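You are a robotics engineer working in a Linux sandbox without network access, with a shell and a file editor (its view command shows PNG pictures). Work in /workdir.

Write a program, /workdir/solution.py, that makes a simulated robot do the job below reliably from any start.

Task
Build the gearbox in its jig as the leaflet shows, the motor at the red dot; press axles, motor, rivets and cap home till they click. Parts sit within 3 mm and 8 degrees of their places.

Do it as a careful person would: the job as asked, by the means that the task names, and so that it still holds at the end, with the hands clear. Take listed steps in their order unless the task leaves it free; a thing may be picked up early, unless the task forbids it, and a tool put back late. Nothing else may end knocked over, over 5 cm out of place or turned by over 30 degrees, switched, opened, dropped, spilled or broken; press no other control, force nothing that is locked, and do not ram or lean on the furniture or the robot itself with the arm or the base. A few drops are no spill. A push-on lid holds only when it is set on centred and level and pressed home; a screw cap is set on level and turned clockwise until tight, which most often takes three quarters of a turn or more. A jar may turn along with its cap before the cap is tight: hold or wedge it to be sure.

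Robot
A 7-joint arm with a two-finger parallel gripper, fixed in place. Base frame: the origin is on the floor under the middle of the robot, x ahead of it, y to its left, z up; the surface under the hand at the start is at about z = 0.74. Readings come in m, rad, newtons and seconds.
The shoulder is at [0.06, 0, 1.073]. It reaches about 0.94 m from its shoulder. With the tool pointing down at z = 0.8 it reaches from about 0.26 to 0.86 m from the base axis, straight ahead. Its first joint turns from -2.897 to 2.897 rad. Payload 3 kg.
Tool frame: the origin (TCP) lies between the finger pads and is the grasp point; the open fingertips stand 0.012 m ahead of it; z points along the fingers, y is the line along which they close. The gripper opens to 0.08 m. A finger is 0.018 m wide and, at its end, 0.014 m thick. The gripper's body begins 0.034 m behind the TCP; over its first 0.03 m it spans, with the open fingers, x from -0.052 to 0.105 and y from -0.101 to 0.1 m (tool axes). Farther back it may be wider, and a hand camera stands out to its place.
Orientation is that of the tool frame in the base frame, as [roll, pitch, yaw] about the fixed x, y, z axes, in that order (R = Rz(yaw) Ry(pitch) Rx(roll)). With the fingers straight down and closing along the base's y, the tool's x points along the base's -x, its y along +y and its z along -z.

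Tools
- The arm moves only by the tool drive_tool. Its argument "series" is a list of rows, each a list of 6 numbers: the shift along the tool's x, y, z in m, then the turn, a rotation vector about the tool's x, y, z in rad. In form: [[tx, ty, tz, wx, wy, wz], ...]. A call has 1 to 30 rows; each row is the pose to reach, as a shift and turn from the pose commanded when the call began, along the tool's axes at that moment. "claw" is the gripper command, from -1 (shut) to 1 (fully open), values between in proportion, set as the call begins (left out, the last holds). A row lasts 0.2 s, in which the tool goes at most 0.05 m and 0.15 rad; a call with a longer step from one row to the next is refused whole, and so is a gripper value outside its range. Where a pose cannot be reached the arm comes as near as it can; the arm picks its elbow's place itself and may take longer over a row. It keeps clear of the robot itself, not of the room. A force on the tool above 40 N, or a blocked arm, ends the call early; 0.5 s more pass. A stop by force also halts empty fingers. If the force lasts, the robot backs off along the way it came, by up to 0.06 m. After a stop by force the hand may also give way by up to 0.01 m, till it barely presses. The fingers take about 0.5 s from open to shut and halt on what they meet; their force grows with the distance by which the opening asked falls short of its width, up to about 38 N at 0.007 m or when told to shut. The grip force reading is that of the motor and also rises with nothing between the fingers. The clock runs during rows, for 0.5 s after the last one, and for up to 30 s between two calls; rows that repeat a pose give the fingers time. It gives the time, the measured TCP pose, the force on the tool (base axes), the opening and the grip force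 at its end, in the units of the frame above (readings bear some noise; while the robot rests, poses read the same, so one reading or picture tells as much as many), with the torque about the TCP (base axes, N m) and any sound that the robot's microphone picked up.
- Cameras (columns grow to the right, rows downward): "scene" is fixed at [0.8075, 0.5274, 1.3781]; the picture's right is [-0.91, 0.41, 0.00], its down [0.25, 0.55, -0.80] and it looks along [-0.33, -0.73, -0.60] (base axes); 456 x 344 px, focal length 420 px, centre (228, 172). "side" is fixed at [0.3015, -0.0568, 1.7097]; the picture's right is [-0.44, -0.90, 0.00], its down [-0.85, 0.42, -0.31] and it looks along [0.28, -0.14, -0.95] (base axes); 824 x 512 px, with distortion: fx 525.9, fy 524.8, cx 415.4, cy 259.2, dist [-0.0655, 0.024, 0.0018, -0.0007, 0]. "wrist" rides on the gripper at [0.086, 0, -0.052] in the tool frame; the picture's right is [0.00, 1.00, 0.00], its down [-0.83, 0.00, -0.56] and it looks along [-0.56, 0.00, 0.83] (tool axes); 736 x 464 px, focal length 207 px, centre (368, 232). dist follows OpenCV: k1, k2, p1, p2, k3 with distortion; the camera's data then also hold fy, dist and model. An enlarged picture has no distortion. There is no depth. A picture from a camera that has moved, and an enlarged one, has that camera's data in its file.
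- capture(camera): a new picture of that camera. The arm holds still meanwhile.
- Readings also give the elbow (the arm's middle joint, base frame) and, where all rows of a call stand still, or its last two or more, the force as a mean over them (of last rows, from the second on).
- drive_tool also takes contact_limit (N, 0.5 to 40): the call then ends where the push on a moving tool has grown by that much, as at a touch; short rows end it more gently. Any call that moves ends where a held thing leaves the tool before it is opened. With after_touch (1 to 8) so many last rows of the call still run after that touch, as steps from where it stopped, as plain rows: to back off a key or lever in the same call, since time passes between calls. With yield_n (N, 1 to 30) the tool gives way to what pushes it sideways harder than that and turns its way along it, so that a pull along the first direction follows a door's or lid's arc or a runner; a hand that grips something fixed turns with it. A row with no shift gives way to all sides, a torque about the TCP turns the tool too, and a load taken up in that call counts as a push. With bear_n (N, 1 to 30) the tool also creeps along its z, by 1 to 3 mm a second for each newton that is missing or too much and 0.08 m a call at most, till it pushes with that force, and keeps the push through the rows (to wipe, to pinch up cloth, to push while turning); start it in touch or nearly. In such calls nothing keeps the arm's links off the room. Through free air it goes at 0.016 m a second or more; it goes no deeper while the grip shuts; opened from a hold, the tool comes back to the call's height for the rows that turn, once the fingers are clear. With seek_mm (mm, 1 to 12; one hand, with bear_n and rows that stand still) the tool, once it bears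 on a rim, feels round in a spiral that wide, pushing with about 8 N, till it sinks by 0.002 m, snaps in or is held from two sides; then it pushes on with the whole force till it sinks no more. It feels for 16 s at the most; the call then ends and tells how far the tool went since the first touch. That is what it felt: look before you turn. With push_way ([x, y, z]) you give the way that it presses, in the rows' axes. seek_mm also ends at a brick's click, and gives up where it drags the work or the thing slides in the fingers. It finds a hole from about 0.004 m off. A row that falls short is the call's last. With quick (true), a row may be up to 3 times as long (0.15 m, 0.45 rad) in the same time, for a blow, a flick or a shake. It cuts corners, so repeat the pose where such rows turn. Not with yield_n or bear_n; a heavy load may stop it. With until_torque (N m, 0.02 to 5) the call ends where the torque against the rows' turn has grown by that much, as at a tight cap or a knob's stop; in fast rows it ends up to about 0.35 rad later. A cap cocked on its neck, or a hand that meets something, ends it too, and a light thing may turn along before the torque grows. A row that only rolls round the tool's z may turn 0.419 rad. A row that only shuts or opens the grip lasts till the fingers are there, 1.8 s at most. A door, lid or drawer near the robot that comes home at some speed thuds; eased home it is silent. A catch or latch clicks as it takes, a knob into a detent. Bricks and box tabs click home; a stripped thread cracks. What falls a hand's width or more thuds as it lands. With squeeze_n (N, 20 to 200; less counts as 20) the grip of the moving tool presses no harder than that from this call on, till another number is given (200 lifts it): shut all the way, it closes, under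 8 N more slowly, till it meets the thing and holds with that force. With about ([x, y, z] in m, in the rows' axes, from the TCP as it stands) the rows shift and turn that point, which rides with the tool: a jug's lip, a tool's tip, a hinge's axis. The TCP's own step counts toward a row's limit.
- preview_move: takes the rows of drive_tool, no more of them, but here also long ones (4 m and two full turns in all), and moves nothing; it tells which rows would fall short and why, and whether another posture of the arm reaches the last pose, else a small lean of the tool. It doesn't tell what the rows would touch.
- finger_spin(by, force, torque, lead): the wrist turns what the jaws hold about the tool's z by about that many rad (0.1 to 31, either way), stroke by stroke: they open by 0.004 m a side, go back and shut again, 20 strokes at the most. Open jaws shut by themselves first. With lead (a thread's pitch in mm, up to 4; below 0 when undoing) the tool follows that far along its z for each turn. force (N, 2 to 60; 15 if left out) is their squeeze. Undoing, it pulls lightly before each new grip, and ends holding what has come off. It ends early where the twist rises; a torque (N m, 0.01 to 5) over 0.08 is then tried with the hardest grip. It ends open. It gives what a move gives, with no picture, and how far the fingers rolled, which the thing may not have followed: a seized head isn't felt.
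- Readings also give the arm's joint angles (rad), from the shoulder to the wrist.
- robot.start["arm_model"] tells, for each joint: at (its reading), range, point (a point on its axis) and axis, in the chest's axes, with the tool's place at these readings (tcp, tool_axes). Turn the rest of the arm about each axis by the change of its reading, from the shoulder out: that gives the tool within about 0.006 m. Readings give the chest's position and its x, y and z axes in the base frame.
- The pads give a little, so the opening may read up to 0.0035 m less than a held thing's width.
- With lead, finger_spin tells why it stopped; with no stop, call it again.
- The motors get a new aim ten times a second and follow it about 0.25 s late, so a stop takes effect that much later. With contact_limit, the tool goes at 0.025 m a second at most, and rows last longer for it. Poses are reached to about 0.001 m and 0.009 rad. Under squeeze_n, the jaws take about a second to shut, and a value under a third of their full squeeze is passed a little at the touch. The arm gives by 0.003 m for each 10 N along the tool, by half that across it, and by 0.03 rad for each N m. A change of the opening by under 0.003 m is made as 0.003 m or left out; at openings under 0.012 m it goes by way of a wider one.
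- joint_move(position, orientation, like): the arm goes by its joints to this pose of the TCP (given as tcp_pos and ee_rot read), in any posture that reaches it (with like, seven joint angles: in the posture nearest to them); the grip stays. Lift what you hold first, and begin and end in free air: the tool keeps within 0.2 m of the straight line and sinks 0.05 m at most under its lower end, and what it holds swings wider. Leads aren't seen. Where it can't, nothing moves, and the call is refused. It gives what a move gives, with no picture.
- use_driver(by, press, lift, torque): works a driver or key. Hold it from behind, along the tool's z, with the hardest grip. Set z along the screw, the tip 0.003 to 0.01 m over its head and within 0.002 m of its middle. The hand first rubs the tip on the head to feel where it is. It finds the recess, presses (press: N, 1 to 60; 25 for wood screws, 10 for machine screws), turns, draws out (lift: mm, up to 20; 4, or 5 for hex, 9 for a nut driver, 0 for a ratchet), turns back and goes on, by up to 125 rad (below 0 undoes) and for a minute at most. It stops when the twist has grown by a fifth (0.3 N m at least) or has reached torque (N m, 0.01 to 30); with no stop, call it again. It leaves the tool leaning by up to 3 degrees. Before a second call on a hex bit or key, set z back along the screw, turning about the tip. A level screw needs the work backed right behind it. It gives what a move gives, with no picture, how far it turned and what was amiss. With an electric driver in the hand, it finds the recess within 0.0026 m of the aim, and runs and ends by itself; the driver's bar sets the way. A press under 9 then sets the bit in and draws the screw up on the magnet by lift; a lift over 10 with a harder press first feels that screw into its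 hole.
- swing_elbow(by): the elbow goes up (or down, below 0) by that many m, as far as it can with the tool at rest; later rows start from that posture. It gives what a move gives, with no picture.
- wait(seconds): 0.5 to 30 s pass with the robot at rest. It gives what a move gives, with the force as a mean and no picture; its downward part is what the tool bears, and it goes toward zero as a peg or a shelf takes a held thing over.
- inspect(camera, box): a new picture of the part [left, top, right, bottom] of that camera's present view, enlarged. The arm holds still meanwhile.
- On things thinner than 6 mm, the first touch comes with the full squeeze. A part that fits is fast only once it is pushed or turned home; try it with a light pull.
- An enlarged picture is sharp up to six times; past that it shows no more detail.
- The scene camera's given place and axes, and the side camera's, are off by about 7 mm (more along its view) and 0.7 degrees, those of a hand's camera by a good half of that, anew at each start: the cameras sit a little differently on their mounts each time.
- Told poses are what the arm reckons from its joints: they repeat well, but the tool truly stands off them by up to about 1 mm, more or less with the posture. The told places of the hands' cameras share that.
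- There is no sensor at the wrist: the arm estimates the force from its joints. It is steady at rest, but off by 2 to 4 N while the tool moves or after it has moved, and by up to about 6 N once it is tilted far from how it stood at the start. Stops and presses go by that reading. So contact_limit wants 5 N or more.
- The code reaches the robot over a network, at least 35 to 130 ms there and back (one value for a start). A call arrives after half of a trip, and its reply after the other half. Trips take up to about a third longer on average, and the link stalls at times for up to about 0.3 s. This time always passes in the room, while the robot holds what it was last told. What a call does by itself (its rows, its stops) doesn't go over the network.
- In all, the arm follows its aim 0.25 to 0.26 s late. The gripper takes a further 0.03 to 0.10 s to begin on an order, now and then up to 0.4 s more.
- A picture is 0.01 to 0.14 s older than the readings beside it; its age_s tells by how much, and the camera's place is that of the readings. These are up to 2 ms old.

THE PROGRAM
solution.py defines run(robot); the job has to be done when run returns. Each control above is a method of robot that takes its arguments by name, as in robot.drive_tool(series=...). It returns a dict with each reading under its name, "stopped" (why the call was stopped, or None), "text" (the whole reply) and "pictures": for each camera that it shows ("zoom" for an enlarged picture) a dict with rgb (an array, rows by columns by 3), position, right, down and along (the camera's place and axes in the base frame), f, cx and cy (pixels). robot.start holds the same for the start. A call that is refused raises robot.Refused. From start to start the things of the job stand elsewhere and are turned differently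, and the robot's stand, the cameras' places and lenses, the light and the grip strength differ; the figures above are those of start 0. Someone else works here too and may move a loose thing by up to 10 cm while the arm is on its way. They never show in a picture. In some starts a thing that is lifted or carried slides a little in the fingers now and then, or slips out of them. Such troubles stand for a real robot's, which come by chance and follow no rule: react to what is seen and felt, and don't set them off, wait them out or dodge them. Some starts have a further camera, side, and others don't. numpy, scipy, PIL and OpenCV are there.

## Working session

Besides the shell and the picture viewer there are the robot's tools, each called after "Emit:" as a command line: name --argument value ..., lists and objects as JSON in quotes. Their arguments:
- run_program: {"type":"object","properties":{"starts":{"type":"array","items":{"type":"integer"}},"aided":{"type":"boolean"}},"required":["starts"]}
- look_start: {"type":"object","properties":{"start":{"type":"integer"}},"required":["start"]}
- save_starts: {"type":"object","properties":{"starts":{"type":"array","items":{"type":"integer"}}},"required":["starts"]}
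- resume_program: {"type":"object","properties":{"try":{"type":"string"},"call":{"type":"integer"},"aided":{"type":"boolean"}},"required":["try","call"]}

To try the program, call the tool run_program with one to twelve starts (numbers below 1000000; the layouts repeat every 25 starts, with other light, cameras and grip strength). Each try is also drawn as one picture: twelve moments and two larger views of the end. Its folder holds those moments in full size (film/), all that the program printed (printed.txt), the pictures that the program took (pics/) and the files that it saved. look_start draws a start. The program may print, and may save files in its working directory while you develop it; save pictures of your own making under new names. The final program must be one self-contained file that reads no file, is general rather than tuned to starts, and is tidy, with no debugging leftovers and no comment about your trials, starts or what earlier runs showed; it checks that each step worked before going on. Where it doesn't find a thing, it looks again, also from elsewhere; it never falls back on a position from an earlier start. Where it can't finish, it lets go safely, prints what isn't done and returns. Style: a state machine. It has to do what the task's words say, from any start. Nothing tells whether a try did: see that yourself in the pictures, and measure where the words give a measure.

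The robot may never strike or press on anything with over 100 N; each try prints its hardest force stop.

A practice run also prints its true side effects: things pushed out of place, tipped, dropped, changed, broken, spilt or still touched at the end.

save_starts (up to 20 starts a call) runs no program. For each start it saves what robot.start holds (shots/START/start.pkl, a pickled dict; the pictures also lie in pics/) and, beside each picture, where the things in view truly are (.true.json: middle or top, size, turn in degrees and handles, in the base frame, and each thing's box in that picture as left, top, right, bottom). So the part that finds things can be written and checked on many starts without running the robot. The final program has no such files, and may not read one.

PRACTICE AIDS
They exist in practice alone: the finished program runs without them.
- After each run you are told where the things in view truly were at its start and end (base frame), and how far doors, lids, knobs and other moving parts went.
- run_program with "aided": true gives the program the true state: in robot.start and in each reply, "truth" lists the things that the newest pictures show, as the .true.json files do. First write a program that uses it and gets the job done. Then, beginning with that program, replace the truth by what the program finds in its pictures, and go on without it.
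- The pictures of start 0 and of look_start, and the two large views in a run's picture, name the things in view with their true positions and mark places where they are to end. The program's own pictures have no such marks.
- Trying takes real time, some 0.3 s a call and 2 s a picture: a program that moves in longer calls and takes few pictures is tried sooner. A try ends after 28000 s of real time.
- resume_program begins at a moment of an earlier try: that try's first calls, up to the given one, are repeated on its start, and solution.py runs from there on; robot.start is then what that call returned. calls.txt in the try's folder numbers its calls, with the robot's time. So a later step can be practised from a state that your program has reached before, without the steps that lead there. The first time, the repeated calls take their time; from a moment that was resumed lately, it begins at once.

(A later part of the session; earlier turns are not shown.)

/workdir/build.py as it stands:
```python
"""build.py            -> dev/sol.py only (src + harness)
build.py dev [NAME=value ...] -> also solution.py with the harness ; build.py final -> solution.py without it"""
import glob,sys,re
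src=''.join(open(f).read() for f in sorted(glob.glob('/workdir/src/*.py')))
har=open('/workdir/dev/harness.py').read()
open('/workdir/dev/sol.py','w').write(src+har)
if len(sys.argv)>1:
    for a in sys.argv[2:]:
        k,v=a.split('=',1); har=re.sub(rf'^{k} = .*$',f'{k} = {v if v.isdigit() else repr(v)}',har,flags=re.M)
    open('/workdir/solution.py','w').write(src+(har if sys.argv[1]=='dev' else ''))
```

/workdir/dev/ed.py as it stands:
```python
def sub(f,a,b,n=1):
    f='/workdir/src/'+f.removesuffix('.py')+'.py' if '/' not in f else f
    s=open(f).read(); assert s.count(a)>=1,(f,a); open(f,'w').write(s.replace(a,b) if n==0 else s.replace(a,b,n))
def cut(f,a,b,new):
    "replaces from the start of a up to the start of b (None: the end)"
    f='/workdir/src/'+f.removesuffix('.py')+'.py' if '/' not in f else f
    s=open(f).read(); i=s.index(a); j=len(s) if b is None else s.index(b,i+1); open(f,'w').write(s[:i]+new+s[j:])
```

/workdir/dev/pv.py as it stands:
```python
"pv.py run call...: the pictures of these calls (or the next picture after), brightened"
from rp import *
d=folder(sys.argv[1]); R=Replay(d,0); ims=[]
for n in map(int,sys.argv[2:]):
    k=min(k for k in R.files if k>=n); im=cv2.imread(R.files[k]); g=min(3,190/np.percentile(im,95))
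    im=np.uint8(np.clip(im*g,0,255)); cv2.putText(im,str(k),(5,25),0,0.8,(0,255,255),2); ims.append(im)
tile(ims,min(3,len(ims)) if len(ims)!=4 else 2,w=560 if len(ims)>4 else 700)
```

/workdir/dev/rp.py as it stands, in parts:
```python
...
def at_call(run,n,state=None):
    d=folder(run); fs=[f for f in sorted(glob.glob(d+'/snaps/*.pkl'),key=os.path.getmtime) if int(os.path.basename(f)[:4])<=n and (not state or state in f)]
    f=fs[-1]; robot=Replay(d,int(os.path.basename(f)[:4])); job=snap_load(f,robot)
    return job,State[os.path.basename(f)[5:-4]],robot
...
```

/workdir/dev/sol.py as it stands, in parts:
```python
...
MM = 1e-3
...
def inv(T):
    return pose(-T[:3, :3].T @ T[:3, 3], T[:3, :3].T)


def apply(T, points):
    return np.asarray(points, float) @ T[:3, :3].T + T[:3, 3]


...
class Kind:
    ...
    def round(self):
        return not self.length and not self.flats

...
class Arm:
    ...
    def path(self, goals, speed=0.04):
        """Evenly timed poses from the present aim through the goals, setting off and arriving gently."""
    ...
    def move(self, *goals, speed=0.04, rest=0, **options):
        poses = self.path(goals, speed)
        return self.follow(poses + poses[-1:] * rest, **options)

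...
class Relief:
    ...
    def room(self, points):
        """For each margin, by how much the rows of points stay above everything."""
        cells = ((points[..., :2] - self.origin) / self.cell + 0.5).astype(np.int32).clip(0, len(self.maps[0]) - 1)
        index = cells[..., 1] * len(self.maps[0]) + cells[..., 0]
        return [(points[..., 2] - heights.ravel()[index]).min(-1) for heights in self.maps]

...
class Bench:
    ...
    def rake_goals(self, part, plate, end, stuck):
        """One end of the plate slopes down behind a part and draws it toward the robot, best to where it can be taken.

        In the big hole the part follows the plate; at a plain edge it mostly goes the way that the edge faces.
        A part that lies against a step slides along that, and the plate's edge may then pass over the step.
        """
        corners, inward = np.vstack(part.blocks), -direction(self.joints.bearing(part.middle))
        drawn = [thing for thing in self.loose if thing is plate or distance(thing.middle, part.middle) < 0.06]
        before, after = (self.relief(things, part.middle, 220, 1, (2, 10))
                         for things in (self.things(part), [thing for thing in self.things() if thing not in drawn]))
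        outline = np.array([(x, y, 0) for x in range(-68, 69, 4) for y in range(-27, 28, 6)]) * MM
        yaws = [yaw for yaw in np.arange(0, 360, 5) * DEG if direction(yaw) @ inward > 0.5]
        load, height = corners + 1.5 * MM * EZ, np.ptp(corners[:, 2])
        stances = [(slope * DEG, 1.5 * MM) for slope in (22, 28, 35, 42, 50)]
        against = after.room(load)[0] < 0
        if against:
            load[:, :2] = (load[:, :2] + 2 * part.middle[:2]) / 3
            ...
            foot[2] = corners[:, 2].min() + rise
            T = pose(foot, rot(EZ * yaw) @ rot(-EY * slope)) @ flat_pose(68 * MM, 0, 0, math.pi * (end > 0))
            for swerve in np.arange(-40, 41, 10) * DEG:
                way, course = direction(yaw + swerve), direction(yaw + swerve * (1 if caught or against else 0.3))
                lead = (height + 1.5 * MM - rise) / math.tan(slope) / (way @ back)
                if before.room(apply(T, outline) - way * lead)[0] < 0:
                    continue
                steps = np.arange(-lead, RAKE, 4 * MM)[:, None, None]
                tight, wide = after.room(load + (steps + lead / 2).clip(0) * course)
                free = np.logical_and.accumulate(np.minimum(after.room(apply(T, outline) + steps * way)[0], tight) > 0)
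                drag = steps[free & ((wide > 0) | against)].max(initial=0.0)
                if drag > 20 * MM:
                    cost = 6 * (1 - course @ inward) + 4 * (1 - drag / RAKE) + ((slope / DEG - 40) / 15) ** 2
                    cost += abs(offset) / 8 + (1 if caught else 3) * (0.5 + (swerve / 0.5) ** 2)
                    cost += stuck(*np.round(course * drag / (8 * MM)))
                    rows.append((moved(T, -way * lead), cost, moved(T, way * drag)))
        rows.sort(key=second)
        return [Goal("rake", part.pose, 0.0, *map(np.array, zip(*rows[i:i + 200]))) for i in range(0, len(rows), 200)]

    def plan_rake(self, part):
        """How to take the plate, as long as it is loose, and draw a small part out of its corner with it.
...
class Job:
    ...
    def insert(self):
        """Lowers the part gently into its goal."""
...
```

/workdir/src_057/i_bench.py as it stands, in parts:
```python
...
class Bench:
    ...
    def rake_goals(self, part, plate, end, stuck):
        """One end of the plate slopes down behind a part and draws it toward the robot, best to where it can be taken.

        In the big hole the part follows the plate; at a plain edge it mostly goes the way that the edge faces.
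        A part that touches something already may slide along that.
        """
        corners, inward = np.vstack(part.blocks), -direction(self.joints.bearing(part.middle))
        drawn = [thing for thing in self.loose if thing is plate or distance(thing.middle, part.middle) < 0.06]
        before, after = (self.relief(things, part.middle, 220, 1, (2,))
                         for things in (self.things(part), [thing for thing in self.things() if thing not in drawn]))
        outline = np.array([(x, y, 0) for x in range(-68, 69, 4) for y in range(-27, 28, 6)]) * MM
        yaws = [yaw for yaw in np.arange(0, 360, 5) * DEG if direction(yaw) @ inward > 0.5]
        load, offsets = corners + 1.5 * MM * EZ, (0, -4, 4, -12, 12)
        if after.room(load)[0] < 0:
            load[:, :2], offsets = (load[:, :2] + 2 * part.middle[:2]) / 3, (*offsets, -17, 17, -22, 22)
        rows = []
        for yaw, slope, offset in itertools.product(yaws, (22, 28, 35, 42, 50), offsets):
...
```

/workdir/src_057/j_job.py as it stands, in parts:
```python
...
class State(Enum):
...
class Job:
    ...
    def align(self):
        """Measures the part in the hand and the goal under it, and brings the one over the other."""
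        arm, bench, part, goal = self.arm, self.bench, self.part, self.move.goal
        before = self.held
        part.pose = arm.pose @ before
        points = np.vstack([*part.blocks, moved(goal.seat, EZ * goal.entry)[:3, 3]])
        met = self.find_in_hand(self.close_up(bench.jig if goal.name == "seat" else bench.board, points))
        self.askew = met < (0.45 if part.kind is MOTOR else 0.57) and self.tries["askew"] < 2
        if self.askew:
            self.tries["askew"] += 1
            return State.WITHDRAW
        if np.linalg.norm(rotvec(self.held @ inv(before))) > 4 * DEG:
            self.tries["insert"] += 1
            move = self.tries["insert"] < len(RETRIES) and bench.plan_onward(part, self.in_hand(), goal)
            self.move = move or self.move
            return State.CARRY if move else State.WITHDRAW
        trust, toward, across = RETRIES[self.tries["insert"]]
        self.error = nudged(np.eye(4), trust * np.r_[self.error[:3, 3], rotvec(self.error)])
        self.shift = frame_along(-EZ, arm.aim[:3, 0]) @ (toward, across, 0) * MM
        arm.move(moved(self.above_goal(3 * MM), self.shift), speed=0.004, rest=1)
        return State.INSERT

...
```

```bash
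cd /workdir/dev; cat > t132.py <<'E'
from dims import *
import sys,time
for a in sys.argv[1:]:
    run,n=a.split(':')
    job,st,robot=at_call(run,int(n),'PLAN'); b=job.bench; p=job.part
    t=time.time(); m=b.plan_rake(p); print(a,p.kind.name,np.round(apply(inv(b.field),p.middle)/MM),round(time.time()-t), m and (m.goal.name,round(m.cost,1),np.round(b.field[:3,:3].T@(m.end-m.spot)[:3,3]/MM) if m.end is not None else None, np.round(apply(inv(b.field),m.spot[:3,3])/MM), np.round(b.field[:3,:3].T@m.spot[:3,0],2)),flush=True)
E
(python t132.py 055_start701:456 055_start704:322 055_start707:357 055_start707:408 055_start711:281 057_start713:360 > /tmp/a1.txt &  python t132.py 057_start716:361 057_start718:355 057_start719:379 057_start719:420 057_start723:404 > /tmp/a2.txt; wait); cat /tmp/a1.txt /tmp/a2.txt; cd ..; for r in 055_start701 055_start704 055_start707 055_start711 057_start713 057_start716 057_start718 057_start719 057_start723; do echo $r; grep -A16 "goal=rake" runs/$r/trace.txt | grep -E "goal=rake|RELEASE->LOCATE|LOCATE->(PLAN|SEARCH)" | cut -c1-110; done; ls runs/057_start717/snaps | grep -E "^0(39|41|42)"
```

```text
055_start701:456 cap [222.  72.   5.] 54 ('rake', np.float64(9.5), array([-46., -66.,  -0.]), array([195.,  54.,  41.]), array([ 0.58,  0.58, -0.57]))
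055_start704:322 yellow sleeve [236. -58.   7.] 20 ('rake', np.float64(15.0), array([  -9., -100.,   -0.]), array([197., -60.,  41.]), array([ 0.58,  0.58, -0.57]))
055_start707:357 blue sleeve [191.  96.   4.] 67 ('rake', np.float64(11.7), array([-10., -55.,  -0.]), array([165.,  70.,  33.]), array([ 0.44,  0.76, -0.47]))
055_start707:408 blue sleeve [189.  87.   4.] 64 ('rake', np.float64(11.6), array([-14., -38.,  -0.]), array([169.,  58.,  33.]), array([ 0.44,  0.76, -0.47]))
055_start711:281 red sleeve [188. 105.   9.] 95 ('rake', np.float64(10.4), array([-16., -45.,  -0.]), array([169.,  89.,  42.]), array([ 0.41,  0.71, -0.57]))
057_start713:360 rivet [156. 133.   7.] 17 ('rake', np.float64(15.0), array([-11., -43.,  -0.]), array([144., 104.,  42.]), array([ 0.34,  0.74, -0.57]))
057_start716:361 cap [225.  63.   5.] 56 ('rake', np.float64(9.0), array([-48., -69.,  -0.]), array([198.,  44.,  41.]), array([ 0.58,  0.58, -0.57]))
057_start718:355 cap [222.  38.   5.] 52 ('rake', np.float64(9.2), array([-46., -66.,  -0.]), array([194.,  20.,  34.]), array([ 0.62,  0.62, -0.47]))
057_start719:379 rivet [192.  94.   6.] 25 ('rake', np.float64(14.1), array([-23., -33.,  -0.]), array([185.,  63.,  41.]), array([ 0.47,  0.67, -0.57]))
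057_start719:420 roller [181. 129.   7.] 73 ('rake', np.float64(13.4), array([-31., -26.,  -0.]), array([164., 115.,  48.]), array([ 0.57,  0.48, -0.67]))
057_start723:404 cap [179. 140.   6.] 51 ('rake', np.float64(15.7), array([-16., -45.,  -0.]), array([161., 114.,  42.]), array([ 0.41,  0.71, -0.57]))
055_start701
[456] PLAN->PICK plate b=[ 144.1  -137.11   10.92] t1 goal=rake cost=8.8 w=54.0 rough=False tilt 50->15 lift=4
[476] RELEASE->LOCATE cap b=[180.82  13.17   5.  ] t0 q3=-0.32 cpu=0.0 t=883
[478] LOCATE->PLAN cap b=[174.92   9.54   4.88] t0 q3=0.29 cpu=0.9 t=888
055_start704
[322] PLAN->PICK plate b=[ 123.99 -203.71   11.22] t0 goal=rake cost=15.0 w=54.0 rough=False tilt 45->10 lift=
[343] RELEASE->LOCATE yellow sleeve b=[ 229.34 -138.04    6.65] t0 q3=-0.25 cpu=0.0 t=640
[345] LOCATE->SEARCH yellow sleeve b=[ 229.34 -138.04    6.65] t0 q3=-0.21 cpu=1.6 t=671
055_start707
[357] PLAN->PICK plate b=[ 101.18 -224.21   11.3 ] t0 goal=rake cost=10.4 w=54.0 rough=False tilt 30->8 lift=2
[376] RELEASE->LOCATE blue sleeve b=[184.69  20.59   4.06] t0 q3=-0.76 cpu=0.0 t=709
[378] LOCATE->SEARCH blue sleeve b=[184.69  20.59   4.06] t0 q3=-0.68 cpu=1.1 t=720
[408] PLAN->PICK plate b=[ 101.5  -224.02   11.78] t0 goal=rake cost=10.7 w=54.0 rough=False tilt 30->8 lift=2
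[426] RELEASE->LOCATE blue sleeve b=[183.14  19.32   4.06] t0 q3=-0.47 cpu=0.0 t=844
[428] LOCATE->SEARCH blue sleeve b=[183.14  19.32   4.06] t0 q3=0.29 cpu=1.1 t=850
055_start711
[281] PLAN->PICK plate b=[ 100.36 -228.27   11.24] t0 goal=rake cost=8.7 w=54.0 rough=False tilt 45->10 lift=4
[299] RELEASE->LOCATE red sleeve b=[172.01  78.03   9.09] t0 q3=-1.00 cpu=0.0 t=581
[301] LOCATE->PLAN red sleeve b=[165.42  75.92   5.13] t90 q3=-0.33 cpu=0.7 t=591
057_start713
[360] PLAN->PICK plate b=[  94.44 -149.99   13.25] t1 goal=rake cost=14.6 w=54.0 rough=False tilt 38->2 lift=3
[378] RELEASE->LOCATE rivet b=[147.61 101.58   6.65] t90 q3=-0.63 cpu=0.0 t=679
[380] LOCATE->SEARCH rivet b=[147.61 101.58   6.65] t90 q3=-0.51 cpu=1.3 t=690
057_start716
[361] PLAN->PICK plate b=[ 129.26 -161.3    11.05] t0 goal=rake cost=8.5 w=54.0 rough=False tilt 50->15 lift=4
[381] RELEASE->LOCATE cap b=[182.93   3.22   5.1 ] t0 q3=-1.02 cpu=0.0 t=700
[383] LOCATE->PLAN cap b=[180.11  -1.72   4.5 ] t0 q3=-0.94 cpu=0.9 t=710
057_start718
[355] PLAN->PICK plate b=[ 132.7  -179.85   11.1 ] t0 goal=rake cost=8.6 w=54.0 rough=False tilt 38->10 lift=3
[375] RELEASE->LOCATE cap b=[179.94 -22.05   5.37] t0 q3=0.32 cpu=0.0 t=701
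[377] LOCATE->PLAN cap b=[176.15 -23.85   5.02] t0 q3=0.29 cpu=1.9 t=714
057_start719
[379] PLAN->PICK plate b=[  63.81 -277.61   11.52] t0 goal=rake cost=12.5 w=54.0 rough=False tilt 42->7 lift=3
[397] RELEASE->LOCATE rivet b=[176.43  65.91   5.64] t90 q3=-0.80 cpu=0.0 t=725
[399] LOCATE->PLAN rivet b=[176.33  56.91   5.25] t90 q3=-0.57 cpu=1.0 t=735
[420] PLAN->PICK plate b=[  63.82 -277.32   11.86] t0 goal=rake cost=11.0 w=54.0 rough=False tilt 45->3 lift=4
[437] RELEASE->LOCATE roller b=[155.53 111.19   6.79] t0 q3=-0.75 cpu=0.0 t=842
[439] LOCATE->PLAN roller b=[158.77 110.84   6.9 ] t0 q3=-0.61 cpu=0.7 t=853
057_start723
[404] PLAN->PICK plate b=[  42.05 -190.46   10.78] t0 goal=rake cost=12.2 w=54.0 rough=False tilt 34->1 lift=4
[421] RELEASE->LOCATE cap b=[162.49 104.29   6.  ] t0 q3=-0.49 cpu=0.0 t=772
[423] LOCATE->PLAN cap b=[158.26  95.16   5.67] t0 q3=-0.44 cpu=0.8 t=783
0390_CARRY.pkl
0391_INSERT.pkl
0392_RELEASE.pkl
0394_CHOOSE.pkl
0394_LOCATE.pkl
0398_PICK.pkl
0398_PLAN.pkl
0410_INSERT.pkl
0411_RAKE.pkl
0414_CARRY.pkl
0415_INSERT.pkl
0416_RELEASE.pkl
0418_LOCATE.pkl
0422_CHOOSE.pkl
0422_LOCATE.pkl
0422_PLAN.pkl
0426_CHOOSE.pkl
0426_LOCATE.pkl
0426_PLAN.pkl
```

```bash
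cd /workdir; python - <<'E'
import sys; sys.path.insert(0,'/workdir/dev')
from ed import *
sub('i_bench','part.middle, 220, 1, (2, 10))','part.middle, 220, 1, (2,))')
sub('i_bench','''                tight, wide = after.room(load + (steps + lead / 2).clip(0) * course)
                free = np.logical_and.accumulate(np.minimum(after.room(apply(T, outline) + steps * way)[0], tight) > 0)
                drag = steps[free & ((wide > 0) | against)].max(initial=0.0)
''','''                room = np.minimum(after.room(apply(T, outline) + steps * way)[0],
                                  after.room(load + (steps + lead / 2).clip(0) * course)[0])
                drag = steps[np.logical_and.accumulate(room > 0)].max(initial=0.0)
''')
E
python build.py dev RESUME=/workdir/runs/057_start717/snaps/0418_LOCATE.pkl; sed -n 415,421p runs/057_start717/calls.txt
```

```text
415 766.6 s drive_tool
416 773.1 s drive_tool
417 774.0 s drive_tool
418 775.8 s drive_tool
419 780.1 s drive_tool
420 780.2 s inspect
421 782.9 s drive_tool
```

Emit:
resume_program --try "057_start717" --call 418

```text
start 717: the program ran to its end; ended at 1651 s after 448 calls; force stops 0; side effects: none; picture: runs/058_start717/film.png
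truly, at the start (base frame, m): grey gear case middle [0.447, -0.056, 0.757], turned 13.0 degrees; white gear middle [0.776, -0.068, 0.758], turned -89.0 degrees; white gear middle [0.777, -0.118, 0.758], turned -89.0 degrees; white gear middle [0.778, -0.168, 0.758], turned -89.0 degrees; orange output gear middle [0.781, -0.32, 0.762], turned 151.0 degrees; long red sleeve middle [0.688, -0.191, 0.754], turned 39.0 degrees; middle yellow sleeve middle [0.645, -0.281, 0.752], turned -14.0 degrees; short blue sleeve middle [0.694, -0.156, 0.75], turned 49.0 degrees; blue top plate middle [0.575, -0.255, 0.75], turned -92.0 degrees; black feed roller middle [0.471, -0.304, 0.746], turned 167.0 degrees; small motor middle [0.611, -0.084, 0.748], turned 77.0 degrees; black push rivet middle [0.616, -0.2, 0.745], turned 17.0 degrees; black push rivet middle [0.473, -0.24, 0.745], turned -104.0 degrees; black push rivet middle [0.858, -0.371, 0.745], turned -79.0 degrees; black push rivet middle [0.449, 0.107, 0.745], turned 150.0 degrees; green shaft cap middle [0.704, -0.368, 0.744], turned 49.0 degrees
truly, at the end (base frame, m): grey gear case middle [0.62, 0.097, 0.765], turned -90.0 degrees; white gear middle [0.621, 0.127, 0.762], turned -46.0 degrees; white gear middle [0.621, 0.103, 0.766], turned -30.0 degrees; white gear middle [0.62, 0.079, 0.77], turned -29.0 degrees; orange output gear middle [0.621, 0.055, 0.786], turned -177.0 degrees; long red sleeve middle [0.621, 0.127, 0.773], turned 135.0 degrees; middle yellow sleeve middle [0.62, 0.103, 0.775], turned 167.0 degrees; short blue sleeve middle [0.62, 0.079, 0.777], turned 104.0 degrees; blue top plate middle [0.62, 0.097, 0.783], turned -90.0 degrees; black feed roller middle [0.62, 0.055, 0.791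], turned -163.0 degrees; steel axle middle [0.62, 0.079, 0.769], turned -29.0 degrees; small motor middle [0.62, 0.15, 0.772], turned -90.0 degrees; black push rivet middle [0.641, 0.158, 0.784], turned -61.0 degrees; black push rivet middle [0.599, 0.037, 0.784], turned -130.0 degrees; black push rivet middle [0.641, 0.037, 0.784], turned -15.0 degrees; black push rivet middle [0.599, 0.158, 0.784], turned -162.0 degrees
The gearbox is built.
built 20 cpu 152 MB 313 {'SEARCH': 5, 'LOCATE': 19, 'PICK': 17, 'PRESS': 5}
```

```bash
cd /workdir; python dev/an.py 058_start717 | cut -c1-600; grep -E "goal=rake|RELEASE->LOCATE|LOCATE->(PLAN|SEARCH) rivet|fix=" runs/058_start717/trace.txt | cut -c1-260 | head -20
```

```text
== 058_start717 
418 rivet: L418(.77 t90) rake17.6,42/0 A430(h.88 d1.3 r1 g.74) L441(.41 t90)>SEARCH SEARCH445 L467(.67 t90) rake13.7,45/2 A480(h.89 d0.6 r4 g.78) L494(.18 t90)>SEARCH SEARCH500 
518 cap: L518(.67 t2) noplan 
522 plate: L522(.22 t46)>SEARCH SEARCH526 L548(.80 t14) shove9.1,33/33 SHOVE552>SEARCH SEARCH556 L574(.73 t2) seat0.2,0/2 
594 rivet: L594(.80 t90) holder8.4,52/38 L612(.73 t0) seat0.3,0/0 P15 * L636(.75 t90) seat5.8,50/40 C(0.1 1.3 0.1) home0.7,0/0 P16 * L672(.76 t90) seat5.4,50/40 C(0.0 1.4 0.3) home0.7,0/0 P17 * SEARCH706 L724(.74 t90) lying12.1,0/0 L740(.76 t90) seat5.7,48/42 C(0.1 1.2 0.2) home0.7,0/0 P15 * 
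774 roller: L774(.86 t0) seat0.0,0/0 
794 cap: L794(.89 t180) lying9.7,42/33 L810(.91 t180) lying13.2,48/27 L825(.85 t87) upright6.1,38/32 L840(.89 t0) seat0.2,0/0 P7 *
[418] LOCATE->PLAN rivet b=[163.13  83.03   5.2 ] t90 q3=0.18 cpu=1.7 t=783
[422] PLAN->PICK plate b=[  58.04 -149.45   12.15] t1 goal=rake cost=17.6 w=54.0 rough=False tilt 42->0 lift=47.5 mid=[32.24  0.   41.33] q3=0.18 cpu=23.2 t=783
[439] RELEASE->LOCATE rivet b=[161.81  19.06   5.2 ] t90 q3=-0.27 cpu=0.0 t=853
[441] LOCATE->SEARCH rivet b=[161.81  19.06   5.2 ] t90 q3=0.25 cpu=1.9 t=858
[445] SEARCH->CHOOSE rivet b=[161.81  19.06   5.2 ] t90 plate[  58 -149   12]; roller[ 105 -255    5].94; cap[174 -22   6].99; rivet[-130 -202    6]; rivet[  41 -251    6].52; rivet[-306 -268    5]; rivet[162  42   5].34 fix=[-0.02 -1.09  1.87][-0.08  0.07  0.
[467] LOCATE->PLAN rivet b=[163.41  41.21   5.42] t90 q3=-0.01 cpu=1.4 t=904
[471] PLAN->PICK plate b=[  57.95 -149.41   12.43] t1 goal=rake cost=13.7 w=54.0 rough=False tilt 45->2 lift=47.5 mid=[ 9.49 -0.   21.7 ] q3=-0.01 cpu=20.2 t=904
[492] RELEASE->LOCATE rivet b=[162.13  29.45   5.42] t90 q3=0.44 cpu=0.0 t=971
[494] LOCATE->SEARCH rivet b=[162.13  29.45   5.42] t90 q3=-0.27 cpu=2.2 t=989
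[500] SEARCH->CHOOSE rivet b=[162.13  29.45   5.42] t90 plate[141  14  89]; roller[ 105 -255    5].94; cap[174 -22   6].99; rivet[-130 -202    6]; rivet[  41 -251    6].52; rivet[-306 -268    5] fix=[-0.02 -1.09  1.87][-0.08  0.07  0.32] q3=0.12 cpu=6.1 t=1015
[526] SEARCH->CHOOSE plate b=[140.58  13.93  89.25] t46 roller[ 105 -255    5].94; cap[174 -23   6]; rivet[-130 -202    6]; rivet[  41 -251    6].52; rivet[-306 -268    5]; plate[126 -12  15]; rivet[ 98 -60  18].19 fix=[-0.02 -1.09  1.87][-0.08  0.07  0.32] q3
[556] SEARCH->CHOOSE plate b=[124.78 -12.63  14.24] t14 roller[ 105 -255    5].94; cap[174 -23   6]; rivet[-130 -202    6]; rivet[  41 -251    6].52; rivet[-306 -268    5]; plate[122  -8  10] fix=[-0.02 -1.09  1.87][-0.08  0.07  0.32] q3=0.05 cpu=6.0 t=1132
[594] LOCATE->PLAN rivet b=[-306.35 -268.25    5.27] t90 q3=-0.02 cpu=0.7 t=1182
[610] RELEASE->LOCATE rivet b=[ 54.25 -57.66  17.04] t0 q3=0.45 cpu=0.0 t=1207
[612] LOCATE->PLAN rivet b=[ 53.99 -57.74  17.03] t0 q3=-0.38 cpu=1.5 t=1213
[636] LOCATE->PLAN rivet b=[-129.41 -201.58    5.18] t90 q3=-0.39 cpu=0.7 t=1249
[672] LOCATE->PLAN rivet b=[  41.56 -251.31    5.04] t90 q3=-0.55 cpu=0.7 t=1313
[706] SEARCH->CHOOSE rivet b=[-233.29 -119.93   44.09] t0 roller[ 105 -255    5].94; cap[174 -23   6]; rivet[163  29   4].11 fix=[-0.02 -1.09  1.87][-0.08  0.07  0.32] q3=-0.08 cpu=5.6 t=1382
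[724] LOCATE->PLAN rivet b=[162.66  28.14   5.  ] t90 q3=0.01 cpu=1.5 t=1394
[738] RELEASE->LOCATE rivet b=[-129.29 -200.67    5.16] t90 q3=-0.56 cpu=0.0 t=1423
```

```bash
cd /workdir; python dev/an.py 058_start717 467 500 | cut -c1-250; awk '/^\[471\] PLAN/,/^\[500\]/' runs/058_start717/trace.txt | cut -c1-220; cd dev; python pv.py 058_start717 482 483 494 496
```

```text
== 058_start717 
467 rivet: L467(.67 t90) rake13.7,45/2 A480(h.89 d0.6 r4 g.78) L494(.18 t90)>SEARCH SEARCH500
[471] PLAN->PICK plate b=[  57.95 -149.41   12.43] t1 goal=rake cost=13.7 w=54.0 rough=False tilt 45->2 lift=47.5 mid=[ 9.49 -0.   21.7 ] q3=-0.01 cpu=20.2 t=904
[471] PICK->CARRY plate b=[  57.95 -149.41   12.43] t1 gap=53.2 q3=-0.15 cpu=0.2 t=941
    fit plate met=0.96 d=[ 0.06 -0.37 -0.17] r=[ 0.51 -0.38 -0.02]
[479] CARRY->ALIGN plate b=[  57.95 -149.41   12.43] t1 q3=0.42 cpu=0.6 t=946
[480] ALIGN->CARRY plate b=[140.37  13.93  88.58] t46 q3=0.42 cpu=0.4 t=946
    register met=0.78 d=[ 1.47 -1.26  0.37] r=-0.07
    hand 0.89 0.89 0.89 0.89 d=[-0.59  0.12  0.49] r=[-0.26 -4.17  0.14] met=0.89
[482] CARRY->ALIGN plate b=[140.37  13.93  88.58] t46 q3=0.41 cpu=0.6 t=949
[483] ALIGN->INSERT plate b=[139.3   13.77  88.55] t42 q3=0.39 cpu=0.2 t=952
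    register met=0.79 d=[ 1.31 -1.2   0.07] r=-0.08
    hand 0.88 0.88 0.88 0.88 d=[-0.49 -0.    0.44] r=[-0.   -0.12  0.01] met=0.88
[486] INSERT->RAKE plate b=[139.3   13.77  88.55] t42 q3=0.39 cpu=0.0 t=953
[487] RAKE->CARRY plate b=[139.3   13.77  88.55] t42 q3=0.43 cpu=0.0 t=959
[490] CARRY->INSERT plate b=[139.3   13.77  88.55] t42 q3=0.43 cpu=0.6 t=962
[491] INSERT->RELEASE plate b=[139.3   13.77  88.55] t42 q3=0.42 cpu=0.0 t=968
[492] RELEASE->LOCATE rivet b=[162.13  29.45   5.42] t90 q3=0.44 cpu=0.0 t=971
[494] LOCATE->SEARCH rivet b=[162.13  29.45   5.42] t90 q3=-0.27 cpu=2.2 t=989
    identify rivet score=0.18 d=[-8.68 11.9   3.82] tilt=12
[500] SEARCH->CHOOSE rivet b=[162.13  29.45   5.42] t90 plate[141  14  89]; roller[ 105 -255    5].94; cap[174 -22   6].99; rivet[-130 -202    6]; rivet[  41 -251    6].52; rivet[-306 -268    5] fix=[-0.02 -1.09  1.87][-
```

View /workdir/runs/058_start717/film.png

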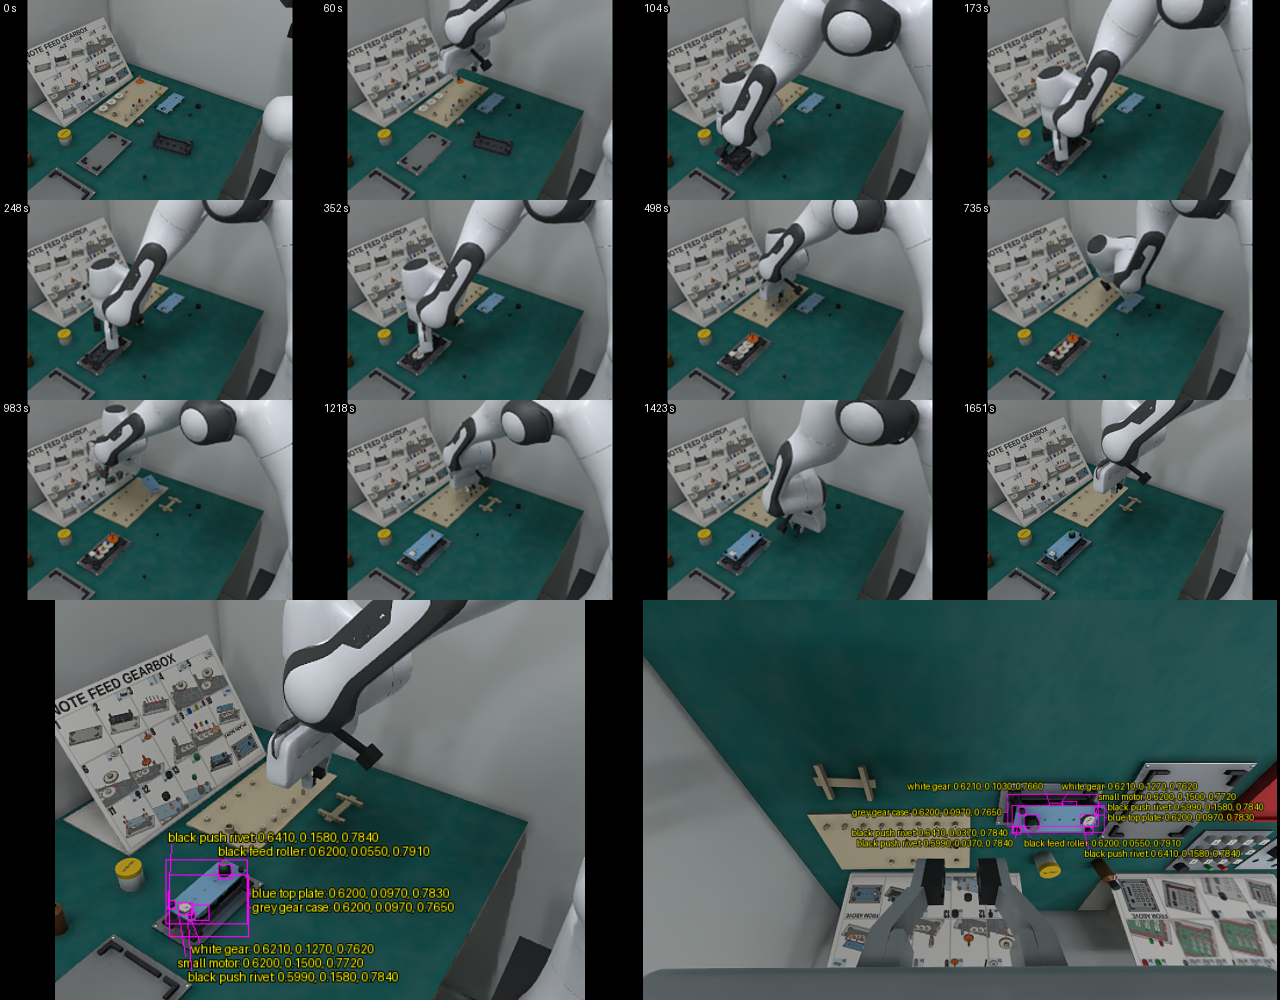

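```bash
cd /workdir; python - <<'E'
import sys; sys.path.insert(0,'/workdir/dev')
from ed import *
sub('j_job','''            self.move = move or self.move
            return State.CARRY if move else State.WITHDRAW
''','''            if not move:
                return State.WITHDRAW
            self.move = replace(move, part=self.move.part)
            return State.CARRY
''')
E
grep -n "move\.part\|move\.tool\|move\.rough\|move\.width" src/j_job.py | cut -c1-150; awk 'length>120' src/*.py; awk '/^\[706\]/,/^\[740\]/' runs/058_start717/trace.txt | cut -c1-200 | head -20; awk '/^\[500\] SEARCH/,/^\[594\]/' runs/058_start717/trace.txt | cut -c1-200 | grep -E "^\[" | head -50
```

```text
279:        return [[Grasp(0.0, self.arm.aim, self.part.pose, self.move.width)]]
480:        clear = max(25 * MM, apply(move.part, kind.shape.corners)[:, 2].max() + 25 * MM - move.tool[2, 3])
481:        if not self.travel(moved(move.tool, EZ * clear), (move.width + OPENING) * MM):
484:        view = self.photo(apply(move.part, kind.shape.corners), 5 * MM)
485:        T, met = fit_pose([view], kind, move.part, (1.2, 1.2, 0.4, 0.3, 0.3, 1), (2, 1.2, 0.8, 0.5, 0.35, 0.25),
487:        if met < 0.3 or distance(T[:3, 3], move.part[:3, 3]) > 5.5 * MM:
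489:            self.bench.failed.append(move.tool)
491:        tool = T @ inv(move.part) @ move.tool
502:        arm.grip(move.width * MM)
503:        arm.grip(0.0 if move.rough else max(move.width - (2 if by_its_point else 9), 0) * MM)
507:        if self.lost() or not move.rough and abs(arm.gap / MM - move.width + 0.7) > 2.5:
510:            arm.grip((move.width + OPENING) * MM)
531:        home = plain_goal("aside", move.part)
539:        if not self.travel(moved(move.tool, 35 * MM * EZ), 0.0):
541:        arm.creep(move.tool, 6, 1.5 * MM)
542:        arm.creep(moved(arm.aim, (move.end - move.tool)[:3, 3]), 10, 2 * MM)
544:        self.bench.failed.append(move.tool)
628:            self.move = replace(move, part=self.move.part)
690:        arm.grip(self.move.width * MM + (OPENING - 2) * MM)
[706] CHOOSE->SEARCH rivet b=[-233.29 -119.93   44.09] t0 q3=-0.06 cpu=0.0 t=1359
[706] SEARCH->CHOOSE rivet b=[-233.29 -119.93   44.09] t0 roller[ 105 -255    5].94; cap[174 -23   6]; rivet[163  29   4].11 fix=[-0.02 -1.09  1.87][-0.08  0.07  0.32] q3=-0.08 cpu=5.6 t=1382
    fit board met=0.75 d=[-0.82  0.8  -0.01] r=[-0.01  0.    0.07]
    fit axle met=0.25 d=[-0.01 -0.08 -0.51] r=[-0.87  1.08  0.  ]
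    fit axle met=0.20 d=[-0.06  0.14  1.63] r=[-0.71  0.24 -0.  ]
    fit axle met=0.31 d=[-0.37 -0.7  -0.72] r=[ 5.96 -2.47  0.  ]
    fit axle met=0.29 d=[-0.22 -0.07 -1.71] r=[-1.27 -2.64  0.  ]
    fit grease pot met=0.79 d=[2.88 2.52 0.  ] r=[-0. -0.  0.]
[724] CHOOSE->LOCATE rivet b=[163.    28.89   4.1 ] t90 q3=-0.08 cpu=0.0 t=1382
[724] LOCATE->PLAN rivet b=[162.66  28.14   5.  ] t90 q3=0.01 cpu=1.5 t=1394
    identify rivet score=0.74 d=[-0.75  0.33  0.89] tilt=90
[728] PLAN->PICK rivet b=[162.66  28.14   5.  ] t90 goal=lying cost=12.1 w=9.5 rough=False tilt 0->0 lift=5.4 mid=[ 4.5  -0.    9.64] q3=0.01 cpu=0.2 t=1394
[728] PICK->CARRY rivet b=[162.66  28.14   5.  ] t90 gap=8.6 q3=-0.53 cpu=0.2 t=1412
    fit rivet met=0.85 d=[-0.27 -0.73  0.13] r=[-0.05 -0.    0.11]
[736] CARRY->INSERT rivet b=[162.66  28.14   5.  ] t90 q3=-0.52 cpu=0.1 t=1417
[737] INSERT->RELEASE rivet b=[162.66  28.14   5.  ] t90 q3=-0.49 cpu=0.0 t=1420
    #738 ['contact_limit=7'] row 9: the force on the tool   p=[521.  -73.  754.3] F=[-0.  0.  0.] 
[738] RELEASE->LOCATE rivet b=[-129.29 -200.67    5.16] t90 q3=-0.56 cpu=0.0 t=1423
[740] LOCATE->PLAN rivet b=[-129.5  -200.06    4.95] t90 q3=-0.46 cpu=0.7 t=1429
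[500] SEARCH->CHOOSE rivet b=[162.13  29.45   5.42] t90 plate[141  14  89]; roller[ 105 -255    5].94; cap[174 -22   6].99; rivet[-130 -202    6]; rivet[  41 -251    6].52; rivet[-306 -268    5] fix=[
[518] CHOOSE->LOCATE cap b=[174.5  -22.33   5.68] t0 q3=0.12 cpu=1.8 t=1015
[518] LOCATE->PLAN cap b=[174.27 -22.89   5.79] t2 q3=-0.12 cpu=1.5 t=1029
[522] PLAN->LOCATE plate b=[140.58  13.93  89.25] t46 q3=-0.12 cpu=5.8 t=1029
[522] LOCATE->SEARCH plate b=[140.58  13.93  89.25] t46 q3=-0.21 cpu=0.4 t=1041
[526] SEARCH->CHOOSE plate b=[140.58  13.93  89.25] t46 roller[ 105 -255    5].94; cap[174 -23   6]; rivet[-130 -202    6]; rivet[  41 -251    6].52; rivet[-306 -268    5]; plate[126 -12  15]; rivet[ 
[544] CHOOSE->VERIFY rivet b=[ 97.88 -59.69  18.04] t90 q3=-0.13 cpu=1.8 t=1066
[544] VERIFY->CHOOSE rivet b=[ 97.88 -59.69  18.04] t90 q3=-0.18 cpu=1.2 t=1079
[548] CHOOSE->LOCATE plate b=[125.78 -11.89  14.51] t14 q3=-0.18 cpu=1.8 t=1079
[548] LOCATE->PLAN plate b=[124.78 -12.63  14.24] t14 q3=0.29 cpu=0.5 t=1090
[552] PLAN->SHOVE plate b=[124.78 -12.63  14.24] t14 goal=shove cost=9.1 w=0.0 rough=False tilt 33->33 lift=0.0 mid=[-14.23 -33.33  16.97] q3=0.29 cpu=1.1 t=1090
[552] SHOVE->SEARCH plate b=[124.78 -12.63  14.24] t14 q3=-0.10 cpu=0.1 t=1108
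[556] SEARCH->CHOOSE plate b=[124.78 -12.63  14.24] t14 roller[ 105 -255    5].94; cap[174 -23   6]; rivet[-130 -202    6]; rivet[  41 -251    6].52; rivet[-306 -268    5]; plate[122  -8  10] fix=[-0.
[574] CHOOSE->LOCATE plate b=[121.93  -8.37   9.7 ] t2 q3=0.05 cpu=1.7 t=1132
[574] LOCATE->PLAN plate b=[121.47  -8.83  10.06] t2 q3=0.07 cpu=0.4 t=1146
[578] PLAN->PICK plate b=[121.47  -8.83  10.06] t2 goal=seat cost=0.2 w=54.0 rough=False tilt 0->2 lift=0.0 mid=[-1.    0.    9.35] q3=0.07 cpu=0.3 t=1146
[578] PICK->CARRY plate b=[121.47  -8.83  10.06] t2 gap=53.5 q3=-0.23 cpu=0.3 t=1159
[585] CARRY->ALIGN plate b=[121.47  -8.83  10.06] t2 q3=-0.40 cpu=0.6 t=1164
[586] ALIGN->INSERT plate b=[-292.92  -97.17   98.59] t0 seat[ 0.68 55.    0.4 ] q3=-0.36 cpu=0.6 t=1168
[589] INSERT->RELEASE plate b=[-292.92  -97.17   98.59] t0 seat[ 0.68 55.    0.4 ] q3=-0.33 cpu=0.0 t=1172
[590] RELEASE->CHECK plate b=[-292.84  -97.55   44.11] t0 seat[0.54 0.52 0.26] q3=-0.36 cpu=0.0 t=1175
[592] CHECK->CHOOSE plate b=[-293.35  -97.7    43.59] t0 seat[0. 0. 0.] q3=-0.36 cpu=0.5 t=1175
[594] CHOOSE->LOCATE rivet b=[-306.49 -268.11    5.04] t90 q3=-0.36 cpu=0.0 t=1175
```

```bash
cd /workdir; python build.py dev
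grep -c RESUME solution.py; grep -n "^RESUME\|^INJECT\|^STOP_AFTER" solution.py
```

```text
3
2984:RESUME = None
2985:INJECT = 0
3001:STOP_AFTER = 99
```

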